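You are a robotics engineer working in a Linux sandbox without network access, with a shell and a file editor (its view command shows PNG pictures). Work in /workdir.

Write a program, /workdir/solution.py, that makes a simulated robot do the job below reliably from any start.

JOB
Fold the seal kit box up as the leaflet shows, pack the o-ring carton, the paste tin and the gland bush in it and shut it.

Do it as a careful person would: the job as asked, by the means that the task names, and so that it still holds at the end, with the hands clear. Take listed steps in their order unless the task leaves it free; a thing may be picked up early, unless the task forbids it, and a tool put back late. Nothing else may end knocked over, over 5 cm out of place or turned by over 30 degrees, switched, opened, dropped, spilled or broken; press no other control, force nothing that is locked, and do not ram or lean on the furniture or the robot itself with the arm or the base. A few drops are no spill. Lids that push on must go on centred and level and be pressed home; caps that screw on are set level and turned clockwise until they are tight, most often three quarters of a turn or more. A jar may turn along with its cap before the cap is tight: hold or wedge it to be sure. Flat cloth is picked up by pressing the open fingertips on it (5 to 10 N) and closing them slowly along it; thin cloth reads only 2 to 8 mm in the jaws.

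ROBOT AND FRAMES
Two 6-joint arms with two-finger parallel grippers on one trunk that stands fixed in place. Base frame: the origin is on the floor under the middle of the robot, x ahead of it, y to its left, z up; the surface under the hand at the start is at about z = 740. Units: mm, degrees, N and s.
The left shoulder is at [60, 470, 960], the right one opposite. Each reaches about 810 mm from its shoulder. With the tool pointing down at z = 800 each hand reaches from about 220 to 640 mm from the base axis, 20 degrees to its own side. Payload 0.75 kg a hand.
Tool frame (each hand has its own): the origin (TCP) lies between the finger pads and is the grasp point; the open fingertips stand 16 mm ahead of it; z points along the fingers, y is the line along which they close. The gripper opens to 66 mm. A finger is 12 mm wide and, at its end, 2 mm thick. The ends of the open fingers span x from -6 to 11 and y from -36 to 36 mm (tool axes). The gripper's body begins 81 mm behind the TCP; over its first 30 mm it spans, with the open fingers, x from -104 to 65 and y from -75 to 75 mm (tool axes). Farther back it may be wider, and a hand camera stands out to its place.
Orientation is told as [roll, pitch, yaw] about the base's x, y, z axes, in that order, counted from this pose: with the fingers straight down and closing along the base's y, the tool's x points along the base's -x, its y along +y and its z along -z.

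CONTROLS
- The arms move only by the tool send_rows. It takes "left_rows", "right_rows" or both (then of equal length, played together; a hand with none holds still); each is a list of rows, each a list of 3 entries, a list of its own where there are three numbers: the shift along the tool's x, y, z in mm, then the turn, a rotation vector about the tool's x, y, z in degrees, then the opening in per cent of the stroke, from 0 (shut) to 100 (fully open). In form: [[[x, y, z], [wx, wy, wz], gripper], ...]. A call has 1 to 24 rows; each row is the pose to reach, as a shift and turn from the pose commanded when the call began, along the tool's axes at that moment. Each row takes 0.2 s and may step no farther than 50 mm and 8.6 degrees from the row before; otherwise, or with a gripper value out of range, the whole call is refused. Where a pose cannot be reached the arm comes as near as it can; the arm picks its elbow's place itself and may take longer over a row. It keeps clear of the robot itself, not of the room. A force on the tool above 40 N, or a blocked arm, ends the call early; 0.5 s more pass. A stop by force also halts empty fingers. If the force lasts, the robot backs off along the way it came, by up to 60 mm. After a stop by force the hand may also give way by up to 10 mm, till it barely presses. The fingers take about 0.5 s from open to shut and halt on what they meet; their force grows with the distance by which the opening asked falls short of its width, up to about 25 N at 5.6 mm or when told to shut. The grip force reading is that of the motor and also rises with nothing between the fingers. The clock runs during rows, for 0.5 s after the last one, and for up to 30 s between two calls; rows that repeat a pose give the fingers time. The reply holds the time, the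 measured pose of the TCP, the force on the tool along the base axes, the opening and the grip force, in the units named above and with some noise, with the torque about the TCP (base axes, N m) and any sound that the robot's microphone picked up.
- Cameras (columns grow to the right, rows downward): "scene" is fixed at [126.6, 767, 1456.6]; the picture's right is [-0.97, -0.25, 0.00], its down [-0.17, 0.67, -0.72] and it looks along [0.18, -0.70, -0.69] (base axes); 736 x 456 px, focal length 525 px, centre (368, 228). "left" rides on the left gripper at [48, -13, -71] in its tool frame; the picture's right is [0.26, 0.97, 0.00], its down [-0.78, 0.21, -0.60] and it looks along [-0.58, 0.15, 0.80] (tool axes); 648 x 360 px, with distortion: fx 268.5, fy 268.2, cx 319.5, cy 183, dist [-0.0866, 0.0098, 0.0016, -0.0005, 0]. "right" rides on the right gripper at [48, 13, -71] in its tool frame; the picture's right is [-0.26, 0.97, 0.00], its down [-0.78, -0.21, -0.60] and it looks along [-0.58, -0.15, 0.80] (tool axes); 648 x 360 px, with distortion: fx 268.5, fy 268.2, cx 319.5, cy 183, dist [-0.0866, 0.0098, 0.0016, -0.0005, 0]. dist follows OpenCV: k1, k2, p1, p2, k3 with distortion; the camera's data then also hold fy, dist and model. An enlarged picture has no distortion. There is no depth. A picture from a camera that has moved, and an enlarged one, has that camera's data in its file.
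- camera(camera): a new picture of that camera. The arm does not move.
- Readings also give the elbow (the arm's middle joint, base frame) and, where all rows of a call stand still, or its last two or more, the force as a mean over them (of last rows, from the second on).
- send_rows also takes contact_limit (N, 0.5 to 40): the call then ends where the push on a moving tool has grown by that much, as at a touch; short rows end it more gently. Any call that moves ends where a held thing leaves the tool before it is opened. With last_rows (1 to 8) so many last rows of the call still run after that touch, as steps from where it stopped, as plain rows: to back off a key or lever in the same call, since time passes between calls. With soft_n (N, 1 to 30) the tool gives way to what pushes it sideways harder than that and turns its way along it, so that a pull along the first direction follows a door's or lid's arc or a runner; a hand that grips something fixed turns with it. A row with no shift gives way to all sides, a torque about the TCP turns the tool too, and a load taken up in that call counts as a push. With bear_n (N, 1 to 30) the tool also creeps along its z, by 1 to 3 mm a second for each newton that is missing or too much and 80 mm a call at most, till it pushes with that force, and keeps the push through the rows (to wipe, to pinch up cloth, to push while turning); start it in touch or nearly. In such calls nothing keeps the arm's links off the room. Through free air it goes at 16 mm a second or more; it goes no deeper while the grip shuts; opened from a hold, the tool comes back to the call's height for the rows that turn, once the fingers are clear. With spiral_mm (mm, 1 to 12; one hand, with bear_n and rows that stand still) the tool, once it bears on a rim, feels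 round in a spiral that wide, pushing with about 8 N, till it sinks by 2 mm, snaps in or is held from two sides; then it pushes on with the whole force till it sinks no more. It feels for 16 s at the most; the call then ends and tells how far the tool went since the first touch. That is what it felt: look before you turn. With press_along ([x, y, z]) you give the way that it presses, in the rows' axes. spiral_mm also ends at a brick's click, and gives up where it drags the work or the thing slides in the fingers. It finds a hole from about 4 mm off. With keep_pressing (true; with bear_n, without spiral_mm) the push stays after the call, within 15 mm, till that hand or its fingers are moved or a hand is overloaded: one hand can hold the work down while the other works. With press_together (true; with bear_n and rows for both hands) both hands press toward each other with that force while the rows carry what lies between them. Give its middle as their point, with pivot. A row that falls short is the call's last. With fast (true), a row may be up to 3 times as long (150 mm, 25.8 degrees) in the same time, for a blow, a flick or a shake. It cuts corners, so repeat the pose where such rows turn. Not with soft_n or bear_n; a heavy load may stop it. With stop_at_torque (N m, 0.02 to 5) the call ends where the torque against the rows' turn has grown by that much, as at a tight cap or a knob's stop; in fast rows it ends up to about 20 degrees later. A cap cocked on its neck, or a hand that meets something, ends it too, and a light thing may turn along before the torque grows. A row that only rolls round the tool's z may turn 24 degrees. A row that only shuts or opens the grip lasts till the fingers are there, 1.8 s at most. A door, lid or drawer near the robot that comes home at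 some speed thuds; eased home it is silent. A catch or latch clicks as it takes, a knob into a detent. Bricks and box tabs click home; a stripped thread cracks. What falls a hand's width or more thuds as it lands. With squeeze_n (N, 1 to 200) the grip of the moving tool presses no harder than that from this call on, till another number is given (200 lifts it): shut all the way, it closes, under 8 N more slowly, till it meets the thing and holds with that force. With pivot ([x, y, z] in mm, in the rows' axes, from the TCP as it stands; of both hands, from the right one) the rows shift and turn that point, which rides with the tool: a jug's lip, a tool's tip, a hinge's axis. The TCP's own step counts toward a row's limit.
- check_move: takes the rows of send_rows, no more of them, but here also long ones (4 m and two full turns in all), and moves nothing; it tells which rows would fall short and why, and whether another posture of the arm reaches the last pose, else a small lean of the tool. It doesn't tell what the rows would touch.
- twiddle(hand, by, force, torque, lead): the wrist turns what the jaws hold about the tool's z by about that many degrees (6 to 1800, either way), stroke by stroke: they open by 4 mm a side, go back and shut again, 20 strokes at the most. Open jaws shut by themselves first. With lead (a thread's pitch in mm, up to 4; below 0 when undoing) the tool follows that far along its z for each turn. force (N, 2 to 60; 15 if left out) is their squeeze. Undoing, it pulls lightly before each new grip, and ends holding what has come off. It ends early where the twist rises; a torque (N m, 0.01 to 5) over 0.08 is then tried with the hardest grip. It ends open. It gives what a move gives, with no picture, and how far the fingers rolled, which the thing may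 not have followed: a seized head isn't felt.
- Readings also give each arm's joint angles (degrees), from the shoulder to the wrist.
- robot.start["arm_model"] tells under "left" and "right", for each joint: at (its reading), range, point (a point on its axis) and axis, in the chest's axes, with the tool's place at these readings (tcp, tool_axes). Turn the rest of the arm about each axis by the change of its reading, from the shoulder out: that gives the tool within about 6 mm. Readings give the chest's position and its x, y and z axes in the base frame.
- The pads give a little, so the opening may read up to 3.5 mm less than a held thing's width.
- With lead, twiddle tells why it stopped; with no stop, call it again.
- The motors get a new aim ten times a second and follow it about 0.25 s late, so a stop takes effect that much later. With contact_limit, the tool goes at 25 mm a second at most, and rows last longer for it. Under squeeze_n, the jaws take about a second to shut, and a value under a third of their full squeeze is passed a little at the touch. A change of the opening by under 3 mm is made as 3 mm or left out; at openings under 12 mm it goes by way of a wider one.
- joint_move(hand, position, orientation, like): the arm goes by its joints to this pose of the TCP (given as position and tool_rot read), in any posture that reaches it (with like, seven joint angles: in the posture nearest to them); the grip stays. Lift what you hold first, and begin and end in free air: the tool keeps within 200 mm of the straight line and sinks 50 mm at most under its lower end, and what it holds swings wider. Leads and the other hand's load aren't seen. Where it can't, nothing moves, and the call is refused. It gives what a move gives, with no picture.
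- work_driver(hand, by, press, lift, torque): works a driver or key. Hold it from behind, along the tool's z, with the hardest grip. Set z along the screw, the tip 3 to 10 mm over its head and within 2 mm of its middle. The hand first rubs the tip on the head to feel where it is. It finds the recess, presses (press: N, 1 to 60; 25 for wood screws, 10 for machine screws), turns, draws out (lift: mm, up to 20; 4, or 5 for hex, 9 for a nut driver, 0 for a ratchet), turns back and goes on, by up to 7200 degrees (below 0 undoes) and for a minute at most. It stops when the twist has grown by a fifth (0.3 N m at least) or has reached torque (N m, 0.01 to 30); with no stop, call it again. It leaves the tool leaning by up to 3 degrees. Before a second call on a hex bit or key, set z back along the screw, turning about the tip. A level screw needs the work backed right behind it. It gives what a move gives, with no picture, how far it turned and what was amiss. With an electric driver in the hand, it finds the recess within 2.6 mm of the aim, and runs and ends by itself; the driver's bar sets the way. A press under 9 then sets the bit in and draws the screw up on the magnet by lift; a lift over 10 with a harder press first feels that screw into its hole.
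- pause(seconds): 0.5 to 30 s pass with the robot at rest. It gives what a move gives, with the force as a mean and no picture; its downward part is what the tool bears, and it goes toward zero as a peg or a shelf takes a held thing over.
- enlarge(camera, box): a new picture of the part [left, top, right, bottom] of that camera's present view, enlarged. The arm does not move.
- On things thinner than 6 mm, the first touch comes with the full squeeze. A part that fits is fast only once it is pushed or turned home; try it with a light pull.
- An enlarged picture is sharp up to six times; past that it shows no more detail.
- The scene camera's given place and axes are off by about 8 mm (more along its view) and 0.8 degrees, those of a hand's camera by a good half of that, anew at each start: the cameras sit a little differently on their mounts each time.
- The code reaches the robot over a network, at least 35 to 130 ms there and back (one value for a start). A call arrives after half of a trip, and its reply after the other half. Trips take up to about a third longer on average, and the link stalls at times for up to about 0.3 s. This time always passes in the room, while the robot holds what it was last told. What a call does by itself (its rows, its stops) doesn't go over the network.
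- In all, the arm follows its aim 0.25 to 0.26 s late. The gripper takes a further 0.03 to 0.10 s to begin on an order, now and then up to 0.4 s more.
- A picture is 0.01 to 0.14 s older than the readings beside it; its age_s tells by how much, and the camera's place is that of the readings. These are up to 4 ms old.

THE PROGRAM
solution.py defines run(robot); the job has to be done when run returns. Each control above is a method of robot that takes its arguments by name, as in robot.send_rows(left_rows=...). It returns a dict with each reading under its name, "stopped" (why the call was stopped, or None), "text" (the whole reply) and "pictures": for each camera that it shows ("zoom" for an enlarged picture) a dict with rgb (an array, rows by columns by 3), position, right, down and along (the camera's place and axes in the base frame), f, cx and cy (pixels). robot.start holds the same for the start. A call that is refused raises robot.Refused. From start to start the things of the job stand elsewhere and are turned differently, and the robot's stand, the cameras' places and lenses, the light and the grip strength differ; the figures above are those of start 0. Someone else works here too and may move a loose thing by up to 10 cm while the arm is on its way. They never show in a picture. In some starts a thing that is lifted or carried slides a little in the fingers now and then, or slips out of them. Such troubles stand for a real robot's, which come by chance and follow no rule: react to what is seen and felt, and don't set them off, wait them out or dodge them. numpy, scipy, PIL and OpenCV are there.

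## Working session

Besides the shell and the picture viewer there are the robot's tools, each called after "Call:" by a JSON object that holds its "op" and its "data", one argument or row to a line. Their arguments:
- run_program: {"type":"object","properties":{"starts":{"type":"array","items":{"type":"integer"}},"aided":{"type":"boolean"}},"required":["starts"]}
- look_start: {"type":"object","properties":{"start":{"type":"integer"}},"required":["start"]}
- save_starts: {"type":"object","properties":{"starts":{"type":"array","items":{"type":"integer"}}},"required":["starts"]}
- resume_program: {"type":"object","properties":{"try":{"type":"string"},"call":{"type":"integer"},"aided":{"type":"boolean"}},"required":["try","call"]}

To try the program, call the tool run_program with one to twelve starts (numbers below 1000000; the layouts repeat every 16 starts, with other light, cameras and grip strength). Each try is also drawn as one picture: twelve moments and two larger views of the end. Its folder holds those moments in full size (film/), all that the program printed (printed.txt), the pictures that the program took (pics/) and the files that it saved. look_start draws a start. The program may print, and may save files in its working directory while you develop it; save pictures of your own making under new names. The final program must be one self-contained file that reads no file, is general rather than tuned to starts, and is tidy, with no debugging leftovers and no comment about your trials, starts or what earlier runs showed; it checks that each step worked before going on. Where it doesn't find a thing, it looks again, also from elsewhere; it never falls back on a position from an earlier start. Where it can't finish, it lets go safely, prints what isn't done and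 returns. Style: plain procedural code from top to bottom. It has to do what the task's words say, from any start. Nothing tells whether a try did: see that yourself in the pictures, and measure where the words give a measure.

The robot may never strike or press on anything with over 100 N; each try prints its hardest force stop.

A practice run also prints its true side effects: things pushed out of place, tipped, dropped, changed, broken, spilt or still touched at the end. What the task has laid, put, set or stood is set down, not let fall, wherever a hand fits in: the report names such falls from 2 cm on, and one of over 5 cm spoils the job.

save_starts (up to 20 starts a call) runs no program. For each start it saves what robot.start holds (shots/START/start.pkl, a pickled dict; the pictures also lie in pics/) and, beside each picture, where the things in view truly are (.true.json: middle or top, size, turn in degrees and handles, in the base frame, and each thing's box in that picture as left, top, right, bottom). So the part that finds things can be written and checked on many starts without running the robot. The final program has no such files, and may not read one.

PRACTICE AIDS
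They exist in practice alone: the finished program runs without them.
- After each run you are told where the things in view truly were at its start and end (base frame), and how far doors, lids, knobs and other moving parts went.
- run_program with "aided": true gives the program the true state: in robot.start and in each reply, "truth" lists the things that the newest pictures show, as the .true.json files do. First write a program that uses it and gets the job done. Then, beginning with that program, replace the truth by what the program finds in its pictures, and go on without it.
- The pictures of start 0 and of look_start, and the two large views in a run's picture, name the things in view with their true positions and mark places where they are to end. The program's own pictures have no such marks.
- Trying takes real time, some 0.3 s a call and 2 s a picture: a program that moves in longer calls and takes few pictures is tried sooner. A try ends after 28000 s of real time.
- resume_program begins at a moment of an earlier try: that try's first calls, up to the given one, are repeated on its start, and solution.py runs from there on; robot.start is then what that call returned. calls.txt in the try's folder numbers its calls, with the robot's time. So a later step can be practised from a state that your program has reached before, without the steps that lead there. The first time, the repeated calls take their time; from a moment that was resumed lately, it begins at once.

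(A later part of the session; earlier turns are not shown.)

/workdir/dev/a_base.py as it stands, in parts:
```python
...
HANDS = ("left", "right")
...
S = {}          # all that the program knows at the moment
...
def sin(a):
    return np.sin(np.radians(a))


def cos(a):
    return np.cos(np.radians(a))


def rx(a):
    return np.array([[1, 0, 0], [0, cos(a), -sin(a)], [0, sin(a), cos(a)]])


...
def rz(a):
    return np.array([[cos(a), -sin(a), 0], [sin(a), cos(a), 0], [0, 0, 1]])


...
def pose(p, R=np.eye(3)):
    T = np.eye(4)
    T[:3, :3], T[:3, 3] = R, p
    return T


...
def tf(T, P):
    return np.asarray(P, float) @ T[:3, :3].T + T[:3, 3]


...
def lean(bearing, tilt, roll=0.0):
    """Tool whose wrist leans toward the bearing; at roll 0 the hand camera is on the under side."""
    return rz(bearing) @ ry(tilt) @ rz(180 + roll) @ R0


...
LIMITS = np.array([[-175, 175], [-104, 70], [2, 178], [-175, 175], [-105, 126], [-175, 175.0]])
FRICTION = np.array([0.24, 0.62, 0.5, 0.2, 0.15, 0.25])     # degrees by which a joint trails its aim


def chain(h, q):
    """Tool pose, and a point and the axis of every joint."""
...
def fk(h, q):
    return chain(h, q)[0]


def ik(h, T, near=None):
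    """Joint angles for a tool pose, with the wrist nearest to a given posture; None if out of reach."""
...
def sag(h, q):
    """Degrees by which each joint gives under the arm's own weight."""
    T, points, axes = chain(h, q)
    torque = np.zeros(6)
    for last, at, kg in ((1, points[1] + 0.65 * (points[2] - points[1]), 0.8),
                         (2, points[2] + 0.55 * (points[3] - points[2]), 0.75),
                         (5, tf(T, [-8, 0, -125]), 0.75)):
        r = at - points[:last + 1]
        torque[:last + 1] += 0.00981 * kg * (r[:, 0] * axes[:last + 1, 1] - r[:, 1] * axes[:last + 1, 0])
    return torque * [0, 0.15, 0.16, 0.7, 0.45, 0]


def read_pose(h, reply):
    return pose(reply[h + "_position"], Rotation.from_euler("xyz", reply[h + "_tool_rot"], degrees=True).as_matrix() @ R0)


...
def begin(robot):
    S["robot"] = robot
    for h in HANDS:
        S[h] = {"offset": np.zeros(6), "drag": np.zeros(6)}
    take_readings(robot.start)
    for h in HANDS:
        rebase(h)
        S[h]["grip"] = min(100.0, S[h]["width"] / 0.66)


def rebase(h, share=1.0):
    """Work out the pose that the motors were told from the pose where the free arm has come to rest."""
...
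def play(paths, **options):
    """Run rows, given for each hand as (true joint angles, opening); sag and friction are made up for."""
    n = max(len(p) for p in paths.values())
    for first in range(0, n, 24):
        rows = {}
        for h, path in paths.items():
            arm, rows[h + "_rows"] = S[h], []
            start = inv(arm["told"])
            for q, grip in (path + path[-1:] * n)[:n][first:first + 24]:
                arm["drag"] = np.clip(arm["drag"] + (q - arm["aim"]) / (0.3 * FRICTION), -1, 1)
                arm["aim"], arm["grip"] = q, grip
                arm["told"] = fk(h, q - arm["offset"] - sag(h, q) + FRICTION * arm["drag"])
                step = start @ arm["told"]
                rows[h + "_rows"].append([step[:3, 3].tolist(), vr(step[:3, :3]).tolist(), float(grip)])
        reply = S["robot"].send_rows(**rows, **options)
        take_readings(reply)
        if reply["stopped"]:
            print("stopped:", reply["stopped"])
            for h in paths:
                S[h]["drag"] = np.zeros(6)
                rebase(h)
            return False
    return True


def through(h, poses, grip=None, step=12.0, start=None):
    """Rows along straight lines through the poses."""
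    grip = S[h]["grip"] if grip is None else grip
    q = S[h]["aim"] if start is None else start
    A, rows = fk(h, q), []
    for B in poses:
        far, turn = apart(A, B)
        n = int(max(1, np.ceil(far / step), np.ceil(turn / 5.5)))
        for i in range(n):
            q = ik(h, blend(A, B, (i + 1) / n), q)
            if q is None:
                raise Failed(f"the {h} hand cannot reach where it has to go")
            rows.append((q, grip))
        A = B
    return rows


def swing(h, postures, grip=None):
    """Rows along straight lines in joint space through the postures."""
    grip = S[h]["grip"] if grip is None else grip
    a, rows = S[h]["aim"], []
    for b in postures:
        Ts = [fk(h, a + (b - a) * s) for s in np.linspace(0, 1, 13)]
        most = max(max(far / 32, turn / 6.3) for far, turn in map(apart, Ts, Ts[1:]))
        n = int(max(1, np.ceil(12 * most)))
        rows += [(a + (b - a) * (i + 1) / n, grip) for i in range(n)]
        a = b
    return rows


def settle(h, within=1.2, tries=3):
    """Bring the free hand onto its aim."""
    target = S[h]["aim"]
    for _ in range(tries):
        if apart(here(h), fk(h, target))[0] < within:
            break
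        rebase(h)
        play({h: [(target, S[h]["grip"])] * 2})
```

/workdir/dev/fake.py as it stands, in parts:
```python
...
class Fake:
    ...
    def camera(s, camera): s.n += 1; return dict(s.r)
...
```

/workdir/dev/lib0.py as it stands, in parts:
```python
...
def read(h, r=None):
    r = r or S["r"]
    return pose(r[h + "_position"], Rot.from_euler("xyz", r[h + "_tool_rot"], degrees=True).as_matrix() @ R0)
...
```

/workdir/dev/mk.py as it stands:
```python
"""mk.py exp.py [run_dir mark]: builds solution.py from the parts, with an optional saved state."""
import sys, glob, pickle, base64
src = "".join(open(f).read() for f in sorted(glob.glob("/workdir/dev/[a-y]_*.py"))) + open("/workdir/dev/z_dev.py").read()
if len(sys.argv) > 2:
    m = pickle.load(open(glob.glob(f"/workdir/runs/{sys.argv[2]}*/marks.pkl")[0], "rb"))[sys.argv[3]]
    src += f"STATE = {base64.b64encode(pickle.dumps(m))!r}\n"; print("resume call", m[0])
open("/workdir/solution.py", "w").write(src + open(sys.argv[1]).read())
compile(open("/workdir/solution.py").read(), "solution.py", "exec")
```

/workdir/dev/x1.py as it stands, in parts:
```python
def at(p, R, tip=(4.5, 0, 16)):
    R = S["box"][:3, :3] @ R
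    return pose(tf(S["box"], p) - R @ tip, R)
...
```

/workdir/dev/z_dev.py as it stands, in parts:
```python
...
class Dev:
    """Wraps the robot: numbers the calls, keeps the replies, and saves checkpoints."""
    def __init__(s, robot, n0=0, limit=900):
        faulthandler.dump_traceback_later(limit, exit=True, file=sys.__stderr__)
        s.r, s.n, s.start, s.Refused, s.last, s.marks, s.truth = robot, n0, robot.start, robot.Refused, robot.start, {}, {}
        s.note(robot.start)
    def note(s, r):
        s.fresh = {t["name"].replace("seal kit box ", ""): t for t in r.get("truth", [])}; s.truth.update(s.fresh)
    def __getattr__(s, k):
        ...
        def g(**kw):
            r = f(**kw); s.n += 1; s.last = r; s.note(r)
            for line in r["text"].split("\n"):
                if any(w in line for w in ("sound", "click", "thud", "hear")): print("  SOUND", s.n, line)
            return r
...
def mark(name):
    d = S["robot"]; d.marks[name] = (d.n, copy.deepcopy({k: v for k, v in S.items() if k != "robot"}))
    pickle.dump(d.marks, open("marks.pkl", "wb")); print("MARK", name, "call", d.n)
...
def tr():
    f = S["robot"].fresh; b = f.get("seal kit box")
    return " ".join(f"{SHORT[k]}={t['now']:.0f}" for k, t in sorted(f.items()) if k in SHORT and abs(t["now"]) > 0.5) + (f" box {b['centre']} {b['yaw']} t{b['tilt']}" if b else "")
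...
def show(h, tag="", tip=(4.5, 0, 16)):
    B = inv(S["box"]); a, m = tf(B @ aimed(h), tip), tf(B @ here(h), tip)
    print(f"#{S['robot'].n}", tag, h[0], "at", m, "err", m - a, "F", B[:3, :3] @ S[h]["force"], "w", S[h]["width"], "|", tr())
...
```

```bash
cd /workdir; cat dev/vis.py; cat dev/fake.py; cat tmp/cal2.py
```

```text
from scipy.ndimage import map_coordinates
TH = 1.3
def mirror(half): return half + [(-u, v) for u, v in half[::-1]]
PANELS = {"base": (None, None, None, mirror([(86.5, -81.5), (86.5, 81.6)])),
    "front": ("base", (0, -81.5), (-1, 0), mirror([(88.4, -132.5), (88.4, -85), (86.5, -81.5)])),
    "top": ("front", (0, -132.5), (-1, 0), mirror([(83.8, -139.4), (84, -132.5)])),
    "inner": ("top", (0, -139.4), (-1, 0), mirror([(80.2, -190.6), (83.8, -139.4)])),
    "back": ("base", (0, 81.6), (1, 0), mirror([(86.3, 81.6), (86.3, 132.4)])),
    "lid": ("back", (0, 132.4), (1, 0), mirror([(82.3, 132.4), (82.3, 286)])),
    "flap": ("lid", (0, 286), (1, 0), mirror([(76.9, 286), (65.4, 328.8)]))}
for k, s in (("far", 1), ("near", -1)):
    flip = lambda poly: [(s * u, v) for u, v in poly[::s]]
    PANELS[k] = ("base", (86.5 * s, 0), (0, -s), flip([(86.5, -79.5), (137.5, -79.5), (137.5, 79.5), (86.5, 79.5)]))
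    PANELS[k + "F"] = (k, (0, -78.3), (-1, 0), flip([(89.7, -140), (125.2, -140), (135.6, -119.5), (135.6, -78.3), (89.7, -78.3)]))
    PANELS[k + "B"] = (k, (0, 78.3), (1, 0), flip([(89.7, 78.3), (135.5, 78.3), (135.5, 116.5), (125.2, 136.6), (89.7, 136.6)]))
    PANELS[k + "W"] = ("lid", (81.6 * s, 0), (0, -s), flip([(81.6, 139.4), (91, 141), (98.6, 146.2), (107, 155), (115, 168), (124.6, 186.4), (124.6, 262.2), (81.6, 280)]))
def panel_poses(ang):
    out = {}
    for k, (par, piv, ax, _) in PANELS.items():
        if par is None: out[k] = np.eye(4); continue
        R = rv(np.r_[ax, 0] * ang.get(k, 0.0)); p = np.r_[piv, 0]
        out[k] = out[par] @ pose(p - R @ p, R)
    return out
def tf(T, P): return np.asarray(P, float) @ T[:3, :3].T + T[:3, 3]
def cam_pose(pic):
    U, _, Vt = np.linalg.svd(np.column_stack([pic["right"], pic["down"], pic["along"]]))
    return pose(pic["position"], U @ Vt)
def project(pic, Pc):
    z = np.maximum(Pc[..., 2], 1e-3); x, y = Pc[..., 0] / z, Pc[..., 1] / z
    k1, k2, p1, p2 = pic.get("dist", [0] * 4)[:4]
    r2 = np.minimum(x * x + y * y, 4); g = 1 + k1 * r2 + k2 * r2 * r2
    return np.stack([pic["f"] * (x * g + 2 * p1 * x * y + p2 * (r2 + 2 * x * x)) + pic["cx"] - 0.5,
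                     pic.get("fy", pic["f"]) * (y * g + 2 * p2 * x * y + p1 * (r2 + 2 * y * y)) + pic["cy"] - 0.5], -1)
def flat_edges(step=4):
    half = [(0, -190.6), (29.5, -190.6), None, (33, -193.7), (63, -193.7), None, (66, -190.6), (80.2, -190.6), (83.9, -136), None, (88.4, -134), (88.4, -87), None,
            (89.7, -82), (89.7, -140), (125.2, -140), (135.6, -119.5), (135.6, -81), None, (137.5, -79), (137.5, 79), None, (135.5, 81), (135.5, 116.5), (125.2, 136.6), (89.7, 136.6), (89.7, 82), None,
            (86.3, 82), (86.3, 134), None, (83, 139.4), (91, 141), (98.6, 146.2), (107, 155), (115, 168), (124.6, 186.4), (124.6, 262.2), (82.6, 279.8), None, (76.6, 287.4), (65.4, 328.8), (0, 328.8), None,
            (29.2, -78.5), (29.2, -74), (66, -74), (66, -78.5), (29.2, -78.5)]
    P, N = [], []
    for a, b in zip(half, half[1:]):
        if a is None or b is None: continue
        a, b = np.array(a, float), np.array(b, float); L = np.linalg.norm(b - a); n = max(1, int(L / step)); d = (b - a) / L
        for t in (np.arange(n) + 0.5) / n:
            for s in (1, -1):
                P.append(np.r_[(a + (b - a) * t) * [s, 1], TH]); N.append([s * d[1], -d[0], 0])
    return np.array(P), np.array(N)
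def cardness(rgb):
    f = cv2.GaussianBlur(rgb.astype("f4"), (0, 0), 0.7)
    return np.maximum(f[..., 0] - f[..., 2], 0)
def delta(x): return pose(x[:3], rv(x[3:6]))
def fit_flat(pic, C, mask, ranges=(30, 20, 12, 8, 5, 3, 3), prior=(15, 5)):
    """C: camera in the box frame"""
    P, N = flat_edges(); img = cardness(pic["rgb"]); H, W = img.shape
    piv = pose([0, 0, 100], np.eye(3)); x = np.zeros(6)
    def pr(x, Q): return project(pic, tf(np.linalg.inv(C @ piv @ delta(x) @ np.linalg.inv(piv)), Q))
    for rng in ranges:
        p = pr(x, P); Tn = np.cross([0, 0, 1], N); t = pr(x, P + Tn) - p; n = np.stack([t[:, 1], -t[:, 0]], 1); n /= np.linalg.norm(n, axis=1)[:, None] + 1e-9
        n *= np.sign(((pr(x, P + N) - p) * n).sum(1))[:, None]
        ok = (p[:, 0] > 3) & (p[:, 0] < W - 4) & (p[:, 1] > 3) & (p[:, 1] < H - 4)
        s = np.arange(-rng - 2, rng + 2.1, 0.5); q = p[:, None] + n[:, None] * s[None, :, None]
        v = map_coordinates(img, [q[..., 1], q[..., 0]], order=1, mode="nearest")
        m = map_coordinates(mask.astype("f4"), [q[..., 1], q[..., 0]], order=0, cval=1) > 0
        ok &= ~m[:, len(s) // 2]
        g = (v[:, :-4] - v[:, 4:]) / (v.max(1)[:, None] + 15) * ~m[:, 2:-2]; ss = s[2:-2]
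        j = (g * np.exp(-0.5 * (ss / rng) ** 2)).argmax(1).clip(1, len(ss) - 2); i = np.arange(len(P))
        a, b, c = g[i, j - 1], g[i, j], g[i, j + 1]
        d = ss[j] + 0.5 * np.clip(0.5 * (a - c) / np.minimum(a - 2 * b + c, -1e-6), -1, 1)
        seen = ok.copy(); ok &= b > 0.12
        tgt = p + n * d[:, None]
        for _ in range(4):
            p0 = pr(x, P[ok]); r = ((tgt[ok] - p0) * n[ok]).sum(1)
            J = np.stack([((pr(x + e * 0.01, P[ok]) - p0) * n[ok]).sum(1) / 0.01 for e in np.eye(6)], 1)
            sg = max(0.4, rng / 5); w = 1 / (1 + (r / sg) ** 2) / sg ** 2 * 0.25
            pw = 1 / np.repeat(prior, 3) ** 2
            A = J.T @ (J * w[:, None]) + np.diag(pw)
            x = x + np.linalg.solve(A, J.T @ (r * w) - pw * x)
    return C @ piv @ delta(x) @ np.linalg.inv(piv), dict(good=(abs(r) < 1).sum(), seen=seen.sum(), rms=np.sqrt(np.mean(r[abs(r) < 1] ** 2)), sd=np.sqrt(np.diag(np.linalg.inv(A))), p=pr(x, P), ok=ok, r=r, P=P, N=N)
def rays(pic, px):
    K = np.array([[pic["f"], 0, pic["cx"] - 0.5], [0, pic.get("fy", pic["f"]), pic["cy"] - 0.5], [0, 0, 1]])
    n = cv2.undistortPointsIter(np.asarray(px, float).reshape(-1, 1, 2), K, np.array(pic.get("dist", [0.0] * 5), float), None, None, (3, 30, 1e-6))[:, 0]
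    return np.c_[n, np.ones(len(n))]
"""Offline stand-in for the robot: ideal arms, no contact; catches hangs and bad rows."""
import sys, pickle, numpy as np, json, os
from scipy.spatial.transform import Rotation as Rot
os.chdir("/workdir/tmp")
ns = {}; exec(compile(open("/workdir/solution.py").read(), "solution.py", "exec"), ns)
st = int(sys.argv[1])
class Fake:
    class Refused(Exception): pass
    def __init__(s):
        s.start = pickle.load(open(f"/workdir/shots/{st}/start.pkl", "rb"))
        s.start["truth"] = [t for c in ("scene", "left", "right") for t in json.load(open(f"/workdir/shots/{st}/pics/000_{c}.true.json"))["things"]]
        s.r = dict(s.start); s.n = 0; s.T = None
    def send_rows(s, **kw):
        s.n += 1; r = dict(s.r); S = ns["S"]
        for h in ("left", "right"):
            rows = kw.get(h + "_rows"); P = np.eye(4)
            assert len(rows or []) <= 24
            for p, w, g in rows or []:
                T = ns["pose"](p, ns["rv"](w)); d, a = ns["apart"](T, P); P = T
                assert d <= 50 and a <= 8.6 and 0 <= g <= 100, (d, a, g)
            q = S[h]["aim"] - S[h]["offset"]; P = ns["fk"](h, q)
            if (q < ns["LIMITS"][:, 0]).any() or (q > ns["LIMITS"][:, 1]).any(): print("UNREACHABLE", h, P[:3, 3], q)
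            r[h + "_position"] = P[:3, 3].tolist(); r[h + "_width"] = S[h]["grip"] * .66
            r[h + "_tool_rot"] = Rot.from_matrix(P[:3, :3] @ ns["R0"]).as_euler("xyz", degrees=True).tolist()
            r[h + "_joint angles"] = np.insert(q, 2, 0).tolist()
        s.r = r; return r
    def camera(s, camera): s.n += 1; return dict(s.r)
    def pause(s, seconds): s.n += 1; return dict(s.r)
    def enlarge(s, camera, box): s.n += 1; return dict(s.r, pictures={"zoom": s.start["pictures"][camera]})
f = Fake(); ns["run"](f); print("calls", f.n)
from scipy.optimize import least_squares
for f in ('lib0','kin','vis'): exec(open(f'dev/{f}.py').read())
np.set_printoptions(precision=2)
D=pickle.load(open('tmp/cal.pkl','rb'))
def grav(h,q):
    T,pts,ax=chain(h,q)
    coms=[(1,(pts[1]+pts[2])/2+ (pts[2]-pts[1])*.15,0.8),(2,pts[2]+(pts[3]-pts[2])*0.55,0.75),(5,tf(T,[-8,0,-125]),0.75)]
    t=np.zeros(6)
    for j in range(6):
        for k,c,m in coms:
            if k>=j: t[j]+=np.cross(c-pts[j],[0,0,-9.81*m/1000])@ax[j]
    return t
for key,rec in D.items():
    h=key[1]; rec=[r for r in rec if r['info']['good']>0.7*r['info']['seen']]
    G=[grav(h,r['q']) for r in rec]
    for mode in range(4):
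        def res(x,raw=False):
            out=[]
            for r,g in zip(rec,G):
                q=r['q']+x[:6]
                if mode>=1: q=q+x[15:21]*g
                if mode>=3: q=q+x[27:33]*np.tanh(g/0.03)
                T=fk(h,q)
                if mode>=2:
                    _,pts,_=chain(h,q); T[:3,3]+=x[21:24]*[0,0,1]+unit(pts[2]-pts[1])*x[24]+unit(pts[3]-pts[2])*x[25]
                T=pose([312,55,0],np.eye(3))@pose([x[12],x[13],0],rz(x[14]))@pose([-312,-55,0],np.eye(3))@T@delta(x[6:12])
                e=np.r_[T[:3,3]-r['Tt'][:3,3],vr(T[:3,:3]@r['Tt'][:3,:3].T)]
                out.append(e if raw else e*[1,1,1,3,3,3])
            if raw: return np.array(out)
            return np.r_[np.ravel(out),x[:6]/10,x[6:9]/5,x[9:12]/1,x[12:15]*2,x[15:21]/3,x[21:27]/5,x[27:33]]
        s=least_squares(res,np.zeros(33),loss='soft_l1'); x=s.x
        print(key,len(rec),mode,'rms',res(x,1).std(0),'off',x[:6],'cam',x[6:12],'box',x[12:15],'\n      flex',x[15:21] if mode else '',x[23:26] if mode>1 else '',x[27:33] if mode>2 else '')
```

Call:
{"op": "run_program", "data": {
  "starts": [12],
  "aided": true
}}

```text
start 12: the program ran to its end; ended at 32 s after 31 calls; force stops 0; side effects: kit box is still touched; picture: runs/010_start12/film.png
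truly, at the start (base frame, mm): seal kit box middle [312.0, 55.0, 741.0], turned -3.0 degrees; o-ring carton middle [492.0, -113.0, 750.0], turned -86.0 degrees; seal kit box inside top [312.0, 57.0, 743.0], turned -3.0 degrees; paste tin middle [343.0, -240.0, 749.0], turned -52.0 degrees; gland bush middle [261.0, -166.0, 750.0], turned -93.0 degrees; jack ram middle [432.0, -407.0, 820.0], turned -90.0 degrees; seal kit box inner wall middle [302.0, -109.0, 741.0], turned to -0.0 degrees (shut 90.0, open 0.0); seal kit box wall top middle [304.0, -81.0, 741.0], turned to -0.0 degrees (shut 90.0, open 0.0); wiper ring middle [344.0, -409.0, 769.0], turned -90.0 degrees; seal kit box right front ear middle [417.0, -58.0, 741.0], turned to -0.0 degrees (shut 90.0, open 0.0); seal kit box front wall middle [306.0, -52.0, 741.0], turned to -0.0 degrees (shut 90.0, open 0.0); seal kit box left side middle [200.0, 62.0, 741.0], turned to -0.0 degrees (shut 90.0, open 0.0); seal kit box back wall middle [318.0, 162.0, 741.0], turned to -0.0 degrees (shut 90.0, open 0.0); oil tank middle [512.0, -417.0, 808.0], turned -90.0 degrees; seal kit box left front ear middle [194.0, -46.0, 741.0], turned to -0.0 degrees (shut 90.0, open 0.0); seal kit box left back ear middle [206.0, 168.0, 741.0], turned to 0.0 degrees (shut 90.0, open 0.0)
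truly, at the end (base frame, mm): seal kit box middle [312.0, 66.0, 741.0], turned -1.0 degrees; o-ring carton middle [492.0, -113.0, 750.0], turned -86.0 degrees; seal kit box inside top [312.0, 68.0, 743.0], turned -1.0 degrees; paste tin middle [343.0, -240.0, 749.0], turned -52.0 degrees; gland bush middle [261.0, -166.0, 750.0], turned -93.0 degrees; seal kit box right side middle [424.0, 65.0, 741.0], turned to -0.0 degrees (shut 90.0, open 0.0); seal kit box front wall middle [311.0, -41.0, 742.0], turned to 0.0 degrees (shut 90.0, open 0.0); seal kit box right back ear middle [425.0, 172.0, 742.0], turned to 0.0 degrees (shut 90.0, open 0.0); seal kit box wall top middle [310.0, -70.0, 742.0], turned to -0.0 degrees (shut 90.0, open 0.0); seal kit box left side middle [199.0, 67.0, 742.0], turned to 0.0 degrees (shut 90.0, open 0.0); seal kit box left front ear middle [199.0, -40.0, 742.0], turned to 0.0 degrees (shut 90.0, open 0.0); seal kit box inner wall middle [310.0, -98.0, 742.0], turned to -0.0 degrees (shut 90.0, open 0.0); seal kit box back wall middle [313.0, 174.0, 741.0], turned to 0.0 degrees (shut 90.0, open 0.0); seal kit box right front ear middle [423.0, -42.0, 742.0], turned to 0.0 degrees (shut 90.0, open 0.0); seal kit box left back ear middle [201.0, 174.0, 742.0], turned to 0.0 degrees (shut 90.0, open 0.0); seal kit box right lid wing middle [415.0, 278.0, 742.0], turned to 0.0 degrees (shut 90.0, open 0.0)
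truly, parts that move: seal kit box inner wall turns from 90 (shut) to 0 (open) degrees: -0 at the start, -0 to -0 on the way, -0 at the end; seal kit box wall top turns from 90 (shut) to 0 (open) degrees: -0 at the start, -0 to -0 on the way, -0 at the end; seal kit box right front ear turns from 90 (shut) to 0 (open) degrees: -0 at the start, -0 to -0 on the way, 0 at the end; seal kit box front wall turns from 90 (shut) to 0 (open) degrees: -0 at the start, -0 to -0 on the way, 0 at the end; seal kit box left side turns from 90 (shut) to 0 (open) degrees: -0 at the start, -0 to -0 on the way, 0 at the end; seal kit box back wall turns from 90 (shut) to 0 (open) degrees: -0 at the start, -0 to -0 on the way, 0 at the end; seal kit box left front ear turns from 90 (shut) to 0 (open) degrees: -0 at the start, -0 to -0 on the way, 0 at the end; seal kit box left back ear turns from 90 (shut) to 0 (open) degrees: 0 at the start, 0 to 0 on the way, 0 at the end
 r at [-22.7 -40.4  10.5] err [-2.7 -0.4 -1.5] F [-0.1 -1.5  2.8] w 0.0 |  box [312.0, 55.0, 741.0] -3.0 t0
#6  r at [-19.7 -41.6  10.4] err [ 0.3 -1.6 -1.6] F [ 0.9  1.4 -3.3] w 0.0 |  box [312.0, 55.0, 741.0] -3.0 t0
#7 4 r at [-19.4 -39.4   6.2] err [0.6 0.6 2.2] F [-1.3 -6.9  3.6] w 0.0 |  box [312.0, 55.0, 742.0] -3.0 t0
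#8 0 r at [-18.8 -37.4   6.2] err [1.2 2.6 6.2] F [-2.  -8.1  6.2] w 0.0 |  box [312.0, 57.0, 741.0] -3.0 t0
#9 -5 r at [-17.3 -34.7   6.1] err [ 2.7  5.3 11.1] F [-2.1 -8.1 10.3] w 0.0 |  box [313.0, 59.0, 741.0] -3.0 t0
#10 -10 r at [-15.9 -31.4   6.1] err [ 4.1  8.6 16.1] F [ -3.6 -10.2  16.1] w 0.0 |  box [315.0, 62.0, 741.0] -3.0 t0
#11  l at [149.3  62.4   6.9] err [-0.7  2.4 -1.1] F [-10.6   6.4   2.5] w 66.0 |  box [315.0, 62.0, 741.0] -3.0 t0
#13  l at [150.2  61.    7.8] err [ 0.2  1.  -0.2] F [ 5.7 -4.6  0.1] w 66.0 |  box [315.0, 63.0, 741.0] -3.0 t0
#14 2 l at [149.8  61.4   3.6] err [-0.2  1.4  1.6] F [-12.8   7.8   5.3] w 65.7 |  box [315.0, 63.0, 741.0] -3.0 t0
#15 -1 l at [152.   60.9   3.6] err [2.  0.9 4.6] F [1.9 1.3 5.6] w 65.3 |  box [315.0, 63.0, 741.0] -3.0 t0
#16 -4 l at [152.3  60.7   3.5] err [2.3 0.7 7.5] F [-14.5   9.9   9.3] w 65.3 |  box [315.0, 63.0, 741.0] -3.0 t0
  snap 18  box [315.0, 63.0, 741.0] -3.0 t0
MARK down call 18
#19 144 l at [151.5  60.7   3.8] err [7.5 0.7 6.8] F [14.2 -7.1  0.8] w 65.9 |  box [315.0, 63.0, 741.0] -3.0 t0
#20 140 l at [148.9  62.1   3.9] err [8.9 2.1 6.9] F [14.9 -5.3  0.7] w 65.9 |  box [315.0, 63.0, 741.0] -3.0 t0
#21 136 l at [145.5  63.2   3.8] err [9.5 3.2 6.8] F [14.4 -6.4  0.2] w 65.9 |  box [315.0, 63.0, 741.0] -3.0 t0
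#22 132 l at [143.4  64.2   3.8] err [11.4  4.2  6.8] F [15.  -5.2  0.2] w 66.0 |  box [315.0, 64.0, 741.0] -3.0 t0
#24 0 l at [140.2  65.9   4.3] err [8.7 5.9 4.3] F [ 6.1 -1.4 -2.2] w 66.0 |  box [313.0, 65.0, 741.0] -1.0 t0
#25 5 l at [138.8  66.7   3.7] err [ 7.5  6.7 -0.2] F [15.2 -5.2 -3.7] w 66.0 |  box [312.0, 66.0, 741.0] -1.0 t0
#26 10 l at [135.9  66.6   6.8] err [ 5.1  6.6 -1. ] F [13.5 -4.6 -2.3] w 66.0 |  box [312.0, 66.0, 741.0] -1.0 t0
#27 20 l at [129.   62.4  12.8] err [ 0.2  2.4 -2.6] F [11.4 -6.4 -4.1] w 66.0 |  box [312.0, 66.0, 741.0] -1.0 t0
#28 30 l at [126.9  61.8  19.2] err [ 1.4  1.8 -3.3] F [11.7 -5.5 -4.2] w 66.0 |  box [312.0, 66.0, 741.0] -1.0 t0
#29 45 l at [118.4  61.5  28.6] err [ 0.1  1.5 -3.3] F [12.2 -5.9 -3.7] w 66.0 |  box [312.0, 66.0, 741.0] -1.0 t0
  snap 31  box [312.0, 66.0, 741.0] -1.0 t0
MARK up call 31
```

View /workdir/start0/pics/000_scene.png

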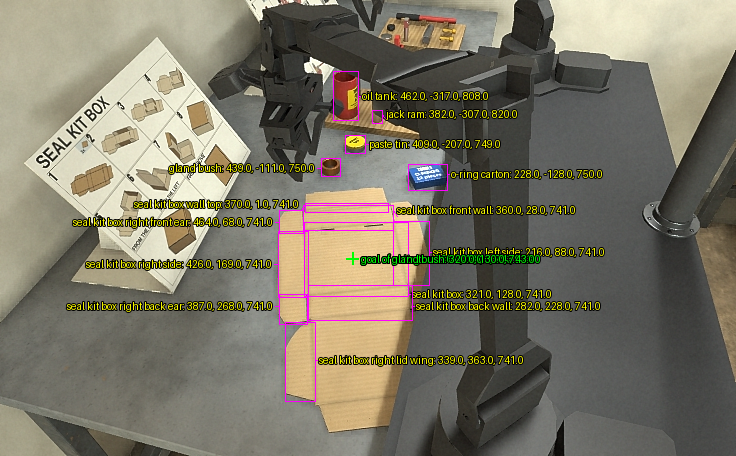

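```bash
cd /workdir; ls runs/010_start12 runs/010_start12/pics; cat runs/010_start12/printed.txt | head -8; cat runs/010_start12/calls.txt | head -40
```

```text
runs/010_start12:
calls.txt
film
film.png
marks.pkl
pics
printed.txt
solution.py

runs/010_start12/pics:
000_left.json
000_left.png
000_right.json
000_right.png
000_scene.json
000_scene.png
020_left.json
020_left.png
021_zoom.json
021_zoom.png
027_left.json
027_left.png
035_left.json
035_left.png
036_zoom.json
036_zoom.png
[ 32.9  60.2  41.7  31.3  94.2 -27.6] [65.3 33.9 94.9 -3.6 26.3  6.6] (4.5, 33, 16)
#3  r at [-22.7 -40.4  10.5] err [-2.7 -0.4 -1.5] F [-0.1 -1.5  2.8] w 0.0 |  box [312.0, 55.0, 741.0] -3.0 t0
#6  r at [-19.7 -41.6  10.4] err [ 0.3 -1.6 -1.6] F [ 0.9  1.4 -3.3] w 0.0 |  box [312.0, 55.0, 741.0] -3.0 t0
#7 4 r at [-19.4 -39.4   6.2] err [0.6 0.6 2.2] F [-1.3 -6.9  3.6] w 0.0 |  box [312.0, 55.0, 742.0] -3.0 t0
#8 0 r at [-18.8 -37.4   6.2] err [1.2 2.6 6.2] F [-2.  -8.1  6.2] w 0.0 |  box [312.0, 57.0, 741.0] -3.0 t0
#9 -5 r at [-17.3 -34.7   6.1] err [ 2.7  5.3 11.1] F [-2.1 -8.1 10.3] w 0.0 |  box [313.0, 59.0, 741.0] -3.0 t0
#10 -10 r at [-15.9 -31.4   6.1] err [ 4.1  8.6 16.1] F [ -3.6 -10.2  16.1] w 0.0 |  box [315.0, 62.0, 741.0] -3.0 t0
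#11  l at [149.3  62.4   6.9] err [-0.7  2.4 -1.1] F [-10.6   6.4   2.5] w 66.0 |  box [315.0, 62.0, 741.0] -3.0 t0
1 3.0 s send_rows
2 6.0 s send_rows
3 7.4 s send_rows
4 8.4 s send_rows
5 9.4 s send_rows
6 10.5 s send_rows
7 11.5 s send_rows
8 12.3 s send_rows
9 13.1 s send_rows
10 13.9 s send_rows
11 15.5 s send_rows
12 16.5 s send_rows
13 17.6 s send_rows
14 18.7 s send_rows
15 19.5 s send_rows
16 20.3 s send_rows
17 20.4 s camera
18 20.5 s enlarge
19 21.7 s send_rows
20 22.8 s send_rows
21 23.8 s send_rows
22 24.8 s send_rows
23 24.9 s camera
24 25.9 s send_rows
25 26.9 s send_rows
26 27.9 s send_rows
27 29.1 s send_rows
28 30.4 s send_rows
29 31.8 s send_rows
30 31.9 s camera
31 32.0 s enlarge
```

View /workdir/runs/010_start12/film.png

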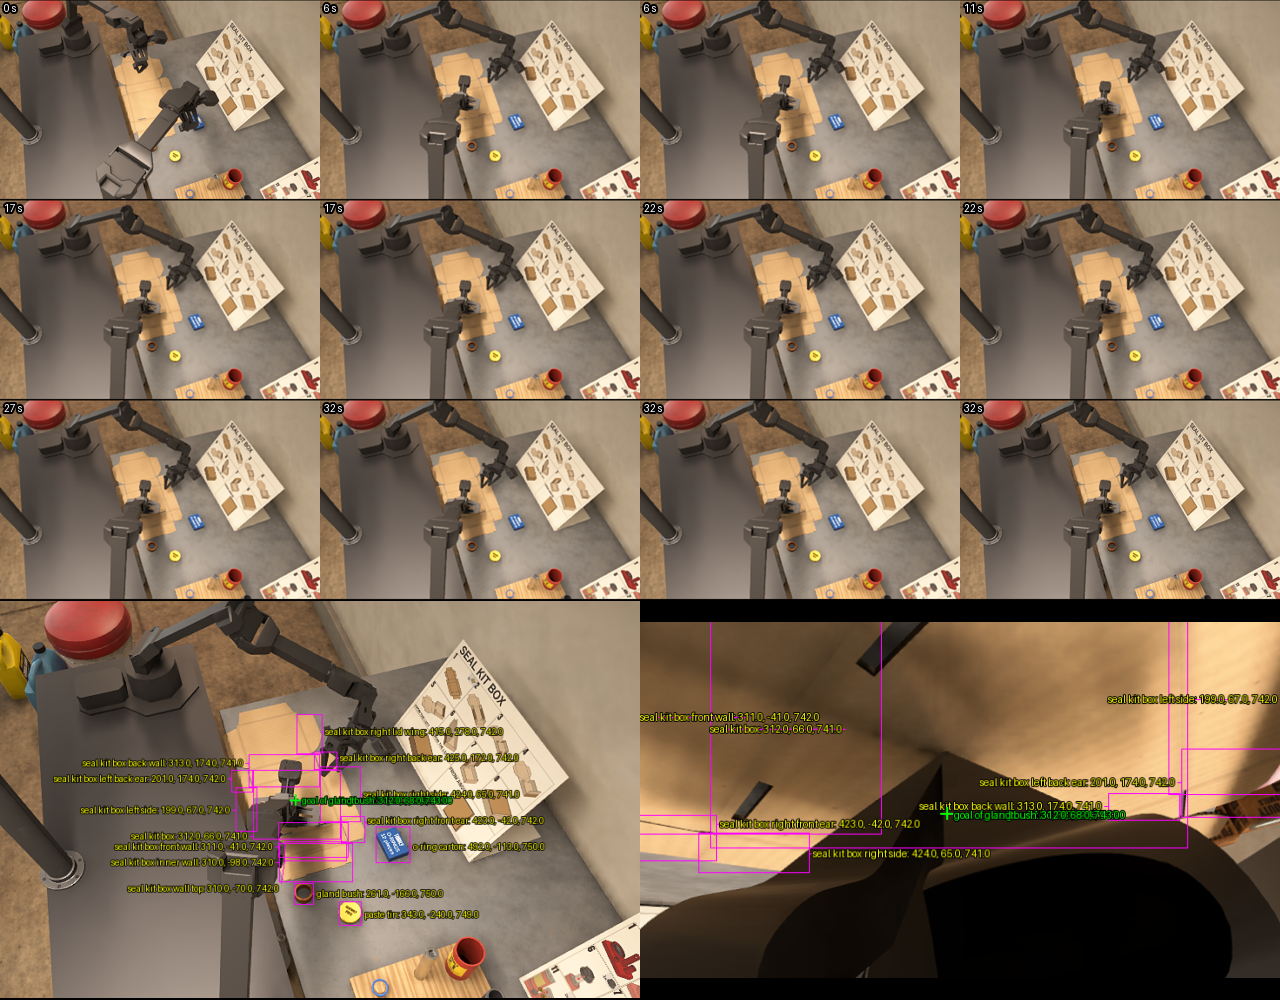

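```bash
cd /workdir; cat tmp/sv3.py; cat tmp/sv2.py | head -60; ls runs/007_start12 runs/008_start12 runs/009_start11; cat dev/e3.py | head -60
```

```text
for f in ('lib0','kin','vis','plot'): exec(open(f'dev/{f}.py').read())
exec(open('tmp/cal2.py').read().split('for key,rec')[0].split("'rb'))")[1])
np.set_printoptions(precision=2)
st,h=12,'left'
L=pickle.load(open(f'runs/007_start{st}/log.pkl','rb'))[:42]
d0=pickle.load(open(f'shots/{st}/start.pkl','rb')); M0=read(h,d0)
qs=joints(h,d0); C0=fk(h,ik(h,M0)-[0,.95,.52,0,0,0]); C0[:3,:3]=R0
D=C0@np.linalg.inv(M0); prev=None
for l in L:
    qc=ik(h,D@fk(h,l[h][0]),l[h][0]); qm=l[h][1]; T,pts,ax=chain(h,qm); F=np.array(l[h][3])
    tw=(np.cross((pts[3]-pts)/1000,F)*ax).sum(1)[:3]; tt=(np.cross((T[:3,3]-pts)/1000,F)*ax).sum(1)[:3]
    if prev is not None: print((qm-prev).round(1),'e',qm-qc,'tw',tw,'tt',tt)
    prev=qm
from scipy.optimize import least_squares
for f in ('lib0','kin','vis','plot'): exec(open(f'dev/{f}.py').read())
exec(open('tmp/cal2.py').read().split('for key,rec')[0].split("'rb'))")[1])
np.set_printoptions(precision=3)
rows=[]
for st in (12,8):
    h='right'
    L=pickle.load(open(f'runs/006_start{st}/log.pkl','rb'))[1:]
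    d0=pickle.load(open(f'shots/{st}/start.pkl','rb')); M0=read(h,d0)
    qm=np.array([ik(h,read(h,r['move']),joints(h,r['move'])) for r in L]); G=np.array([grav(h,q) for q in qm])
    tau=[]
    for r,q in zip(L,qm):
        T,pts,ax=chain(h,q); F=np.array(r['move'][h+'_contact_force']); M=np.array(r['move'][h+'_torque'])
        tau.append(((np.cross((T[:3,3]-pts)/1000,F)+M)*ax).sum(1))
    tau=np.array(tau)
    def res(x):
        D=pose(M0[:3,3]+x[:3],rv(x[3:6])@R0)@np.linalg.inv(M0)
        qc=np.array([ik(h,D@r['cmd'],q) for r,q in zip(L,qm)])
        return np.r_[(qm-qc-x[6:12]*G-x[12:18]*tau).ravel(),x[6:12]*.01]
    s=least_squares(res,np.zeros(18),loss='soft_l1',f_scale=.2); x=s.x
    print(x[:6],'sag',x[6:12],'comp',x[12:],'res',s.fun[:-6].reshape(-1,6).std(0)); print('tau',np.percentile(abs(tau),[25,50,75],axis=0))
    print(s.fun[:-6].reshape(-1,6)[:12].round(2))
    print(np.array([ik(h,read(h,r['move']),joints(h,r['move']))-joints(h,r['move']) for r in L[:6]]))
runs/007_start12:
calls.txt
film
film.png
log.pkl
pics
printed.txt
solution.py

runs/008_start12:
calls.txt
film
film.png
pics
printed.txt
solution.py

runs/009_start11:
calls.txt
film
film.png
log.pkl
pics
printed.txt
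solution.py
def run(robot):
    init(robot)
    h = "left"; sc = robot.start["pictures"]["scene"]; log = []
    jgo("right", fk("right", np.array([0, -10, 80, 0, 90, 0.])))
    p = np.array([430, 230, 900.]); mid = p + [0, 0, 60]; d = unit(mid - sc["position"])
    z = unit(np.array([0, 0, -1]) - d * (d @ [0, 0, -1]))
    for y, g in ((d, 100), (np.cross(z, d), 100), (np.cross(z, d), 0), (-np.cross(z, d), 100)):
        R = axes(z, y); T = pose(mid + z * 80, R)
        q = ik(h, T, joints(h)); print(q)
        jgo(h, T, g); S["r"] = robot.pause(seconds=1)
        c = project(sc, tf(np.linalg.inv(cam_pose(sc)), mid))
        r = robot.enlarge(camera="scene", box=[int(c[0] - 184), int(c[1] - 114), int(c[0] + 184), int(c[1] + 114)])
        log.append((read(h), r["pictures"]["zoom"]))
    pickle.dump(log, open("log.pkl", "wb"))
```

```bash
cd /workdir; python3 -c "
from PIL import Image
a=[Image.open('runs/010_start12/pics/%s.png'%n).convert('RGB') for n in ('020_left','027_left','021_zoom','036_zoom')]
print([i.size for i in a])
W=Image.new('RGB',(1472,820))
for i,im in enumerate(a): W.paste(im,((i%2)*736,(i//2)*364))
W.save('tmp/a.png')"
```

```text
[(648, 360), (648, 360), (736, 456), (736, 456)]
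```

View /workdir/tmp/a.png

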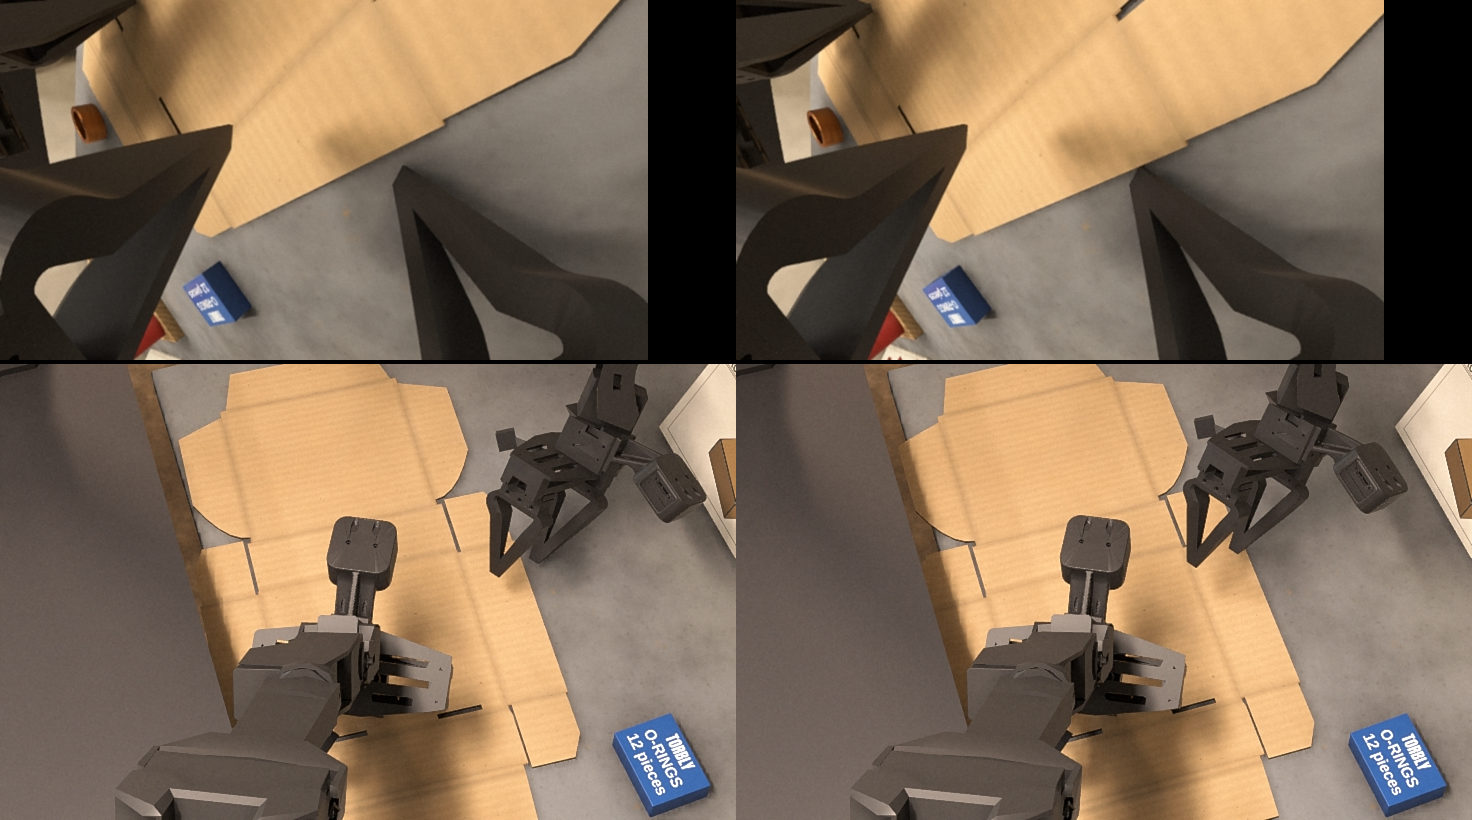

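```bash
cd /workdir; python3 - <<'E'
import re
s=open('dev/a_base.py').read()
s=s.replace('''FRICTION = np.array([0.24, 0.62, 0.5, 0.2, 0.15, 0.25])     # degrees by which a joint trails its aim
''','''FRICTION = np.array([0.24, 0.62, 0.5, 0.2, 0.15, 0.25])     # degrees by which a joint trails its aim
SOFTNESS = np.array([0.5, 0.15, 0.16, 0.7, 0.45, 0.7])      # degrees by which it gives to 1 N m
NONE = np.zeros(3)
''')
s=s.replace("    return torque * [0, 0.15, 0.16, 0.7, 0.45, 0]\n","""    return torque * SOFTNESS


def strain(h, q, force):
    \"\"\"Degrees by which each joint has to be sent past its place for the fingertips to push with a force.\"\"\"
    T, points, axes = chain(h, q)
    return (np.cross(tf(T, [4, 0, 16]) - points, force) * axes).sum(1) * SOFTNESS / 1000
""")
s=s.replace('''S[h] = {"offset": np.zeros(6), "drag": np.zeros(6)}''','''S[h] = {"offset": np.zeros(6), "drag": np.zeros(6), "push": NONE, "past": np.zeros(6)}''')
s=s.replace('''            for q, grip in (path + path[-1:] * n)[:n][first:first + 24]:
                arm["drag"] = np.clip(arm["drag"] + (q - arm["aim"]) / (0.3 * FRICTION), -1, 1)
                arm["aim"], arm["grip"] = q, grip
                arm["told"] = fk(h, q - arm["offset"] - sag(h, q) + FRICTION * arm["drag"])
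''','''            for q, grip, push in (path + path[-1:] * n)[:n][first:first + 24]:
                past = strain(h, q, push)
                arm["drag"] = np.clip(arm["drag"] + (q + past - arm["aim"] - arm["past"]) / (0.3 * FRICTION), -1, 1)
                arm.update(aim=q, grip=grip, push=push, past=past)
                arm["told"] = fk(h, q + past - arm["offset"] - sag(h, q) + FRICTION * arm["drag"])
''')
s=s.replace('''def through(h, poses, grip=None, step=12.0, start=None):''','''def through(h, poses, grip=None, step=12.0, start=None, push=NONE):''')
s=s.replace("            rows.append((q, grip))","            rows.append((q, grip, np.asarray(push, float)))")
s=s.replace("(i + 1) / n, grip) for i in range(n)]","(i + 1) / n, grip, NONE) for i in range(n)]")
s=s.replace('[(target, S[h]["grip"])] * 2','[(target, S[h]["grip"], NONE)] * 2')
open('dev/a_base.py','w').write(s)
s=open('dev/z_dev.py').read()
s=s.replace('''            for line in r["text"]''','''            if k == "send_rows":
                for h in HANDS:
                    if h + "_rows" in kw: s.log.append(dict(n=s.n, h=h, told=S[h]["told"].copy(), rows=kw[h + "_rows"], T=read_pose(h, r), j=r[h + "_joint angles"], F=r[h + "_contact_force"], M=r[h + "_torque"], stopped=r["stopped"], aim=S[h]["aim"], drag=S[h]["drag"]))
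                pickle.dump(s.log, open("log.pkl", "wb"))
            for line in r["text"]''')
s=s.replace("        s.note(robot.start)","        s.note(robot.start); s.log = []")
open('dev/z_dev.py','w').write(s)
s=open('dev/fake.py').read()
s=s.replace("        s.r = r; return r","        r['stopped'] = None; s.r = r; return r")
open('dev/fake.py','w').write(s)
E
cat > dev/x2.py <<'E'
def run(robot):
    begin(Dev(robot, 0, 400)); S["scene"] = {k: v for k, v in robot.start["pictures"]["scene"].items() if k != "rgb"}
    S["left"]["offset"] = np.array([0.29, -0.37, 0.29, 0.54, -1.18, -0.15]); S["right"]["offset"] = np.array([-1.94, -1.01, 0.82, 5.13, 0.03, -1.57])
    for h in HANDS: rebase(h)
    S["box"] = pose([312, 55, 740], rz(-3.4)); B = S["box"][:3, :3]
    Rl = lean(0, 20, 90); tip = (4.5, 33, 18)
    Rl = rx(-12) @ Rl
    Rr = lean(-115, 30, 0); rt = (9, 0, 18)
    ql = ik("left", at([150, 40, 60], Rl, tip)); qr = ik("right", at([-20, 20, 50], Rr)); print(ql, qr, tip)
    play({"left": swing("left", [ql], 100)}); play({"right": swing("right", [qr], 0)})
    play({"right": through("right", [at([-20, 25, 12], Rr, rt)])}); show("right", "", rt); settle("right"); show("right", "", rt)
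    play({"right": through("right", [at([-20, 25, 3], Rr, rt)], step=5)}); show("right", 0, rt)
    for f in (4, 8, 12, 16):
        play({"right": through("right", [at([-20, 25, 3], Rr, rt)], push=[0, 0, -f])}); show("right", f, rt)
    play({"left": through("left", [at([146, 30, 8], Rl, tip)])}); show("left", "", tip); settle("left"); show("left", "", tip)
    play({"left": through("left", [at([146, 30, 0], Rl, tip)], step=5)}); show("left", 0, tip)
    play({"left": through("left", [at([146, 30, 0], Rl, tip)], push=[0, 0, -2])}); show("left", 0, tip)
    S["robot"].camera(camera="left"); mark("down")
    play({"left": through("left", [at([138, 30, 0], Rl, tip)], step=3, push=[0, 0, -1])}); show("left", 0, tip)
    for f in (2, 4, 6, 8):
        play({"left": through("left", [at([138, 30, 0], Rl, tip)], push=B @ [-f, 0, -1])}); show("left", f, tip)
    S["robot"].camera(camera="left"); print(tr()); mark("load")
    for a in (0, 5, 10, 15, 20, 30, 45):
        play({"left": through("left", [at([86.5 + 51 * cos(a), 30, 51 * sin(a)], Rl, tip)], step=3, push=B @ [-6 * cos(a), 0, -6 * sin(a) + 1])}); show("left", a, tip)
    S["robot"].camera(camera="left"); print(tr()); mark("up")
E
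python3 dev/mk.py dev/x2.py && timeout 60 python3 dev/fake.py 12 | cut -c1-150 | tail -32
```

```text
Traceback (most recent call last):
  File "/workdir/dev/fake.py", line 30, in <module>
    f = Fake(); ns["run"](f); print("calls", f.n)
                ~~~~~~~~~^^^
  File "solution.py", line 313, in run
    ql = ik("left", at([150, 40, 60], Rl, tip)); qr = ik("right", at([-20, 20, 50], Rr)); print(ql, qr, tip)
                    ^^
NameError: name 'at' is not defined. Did you mean: 'rt'?
```

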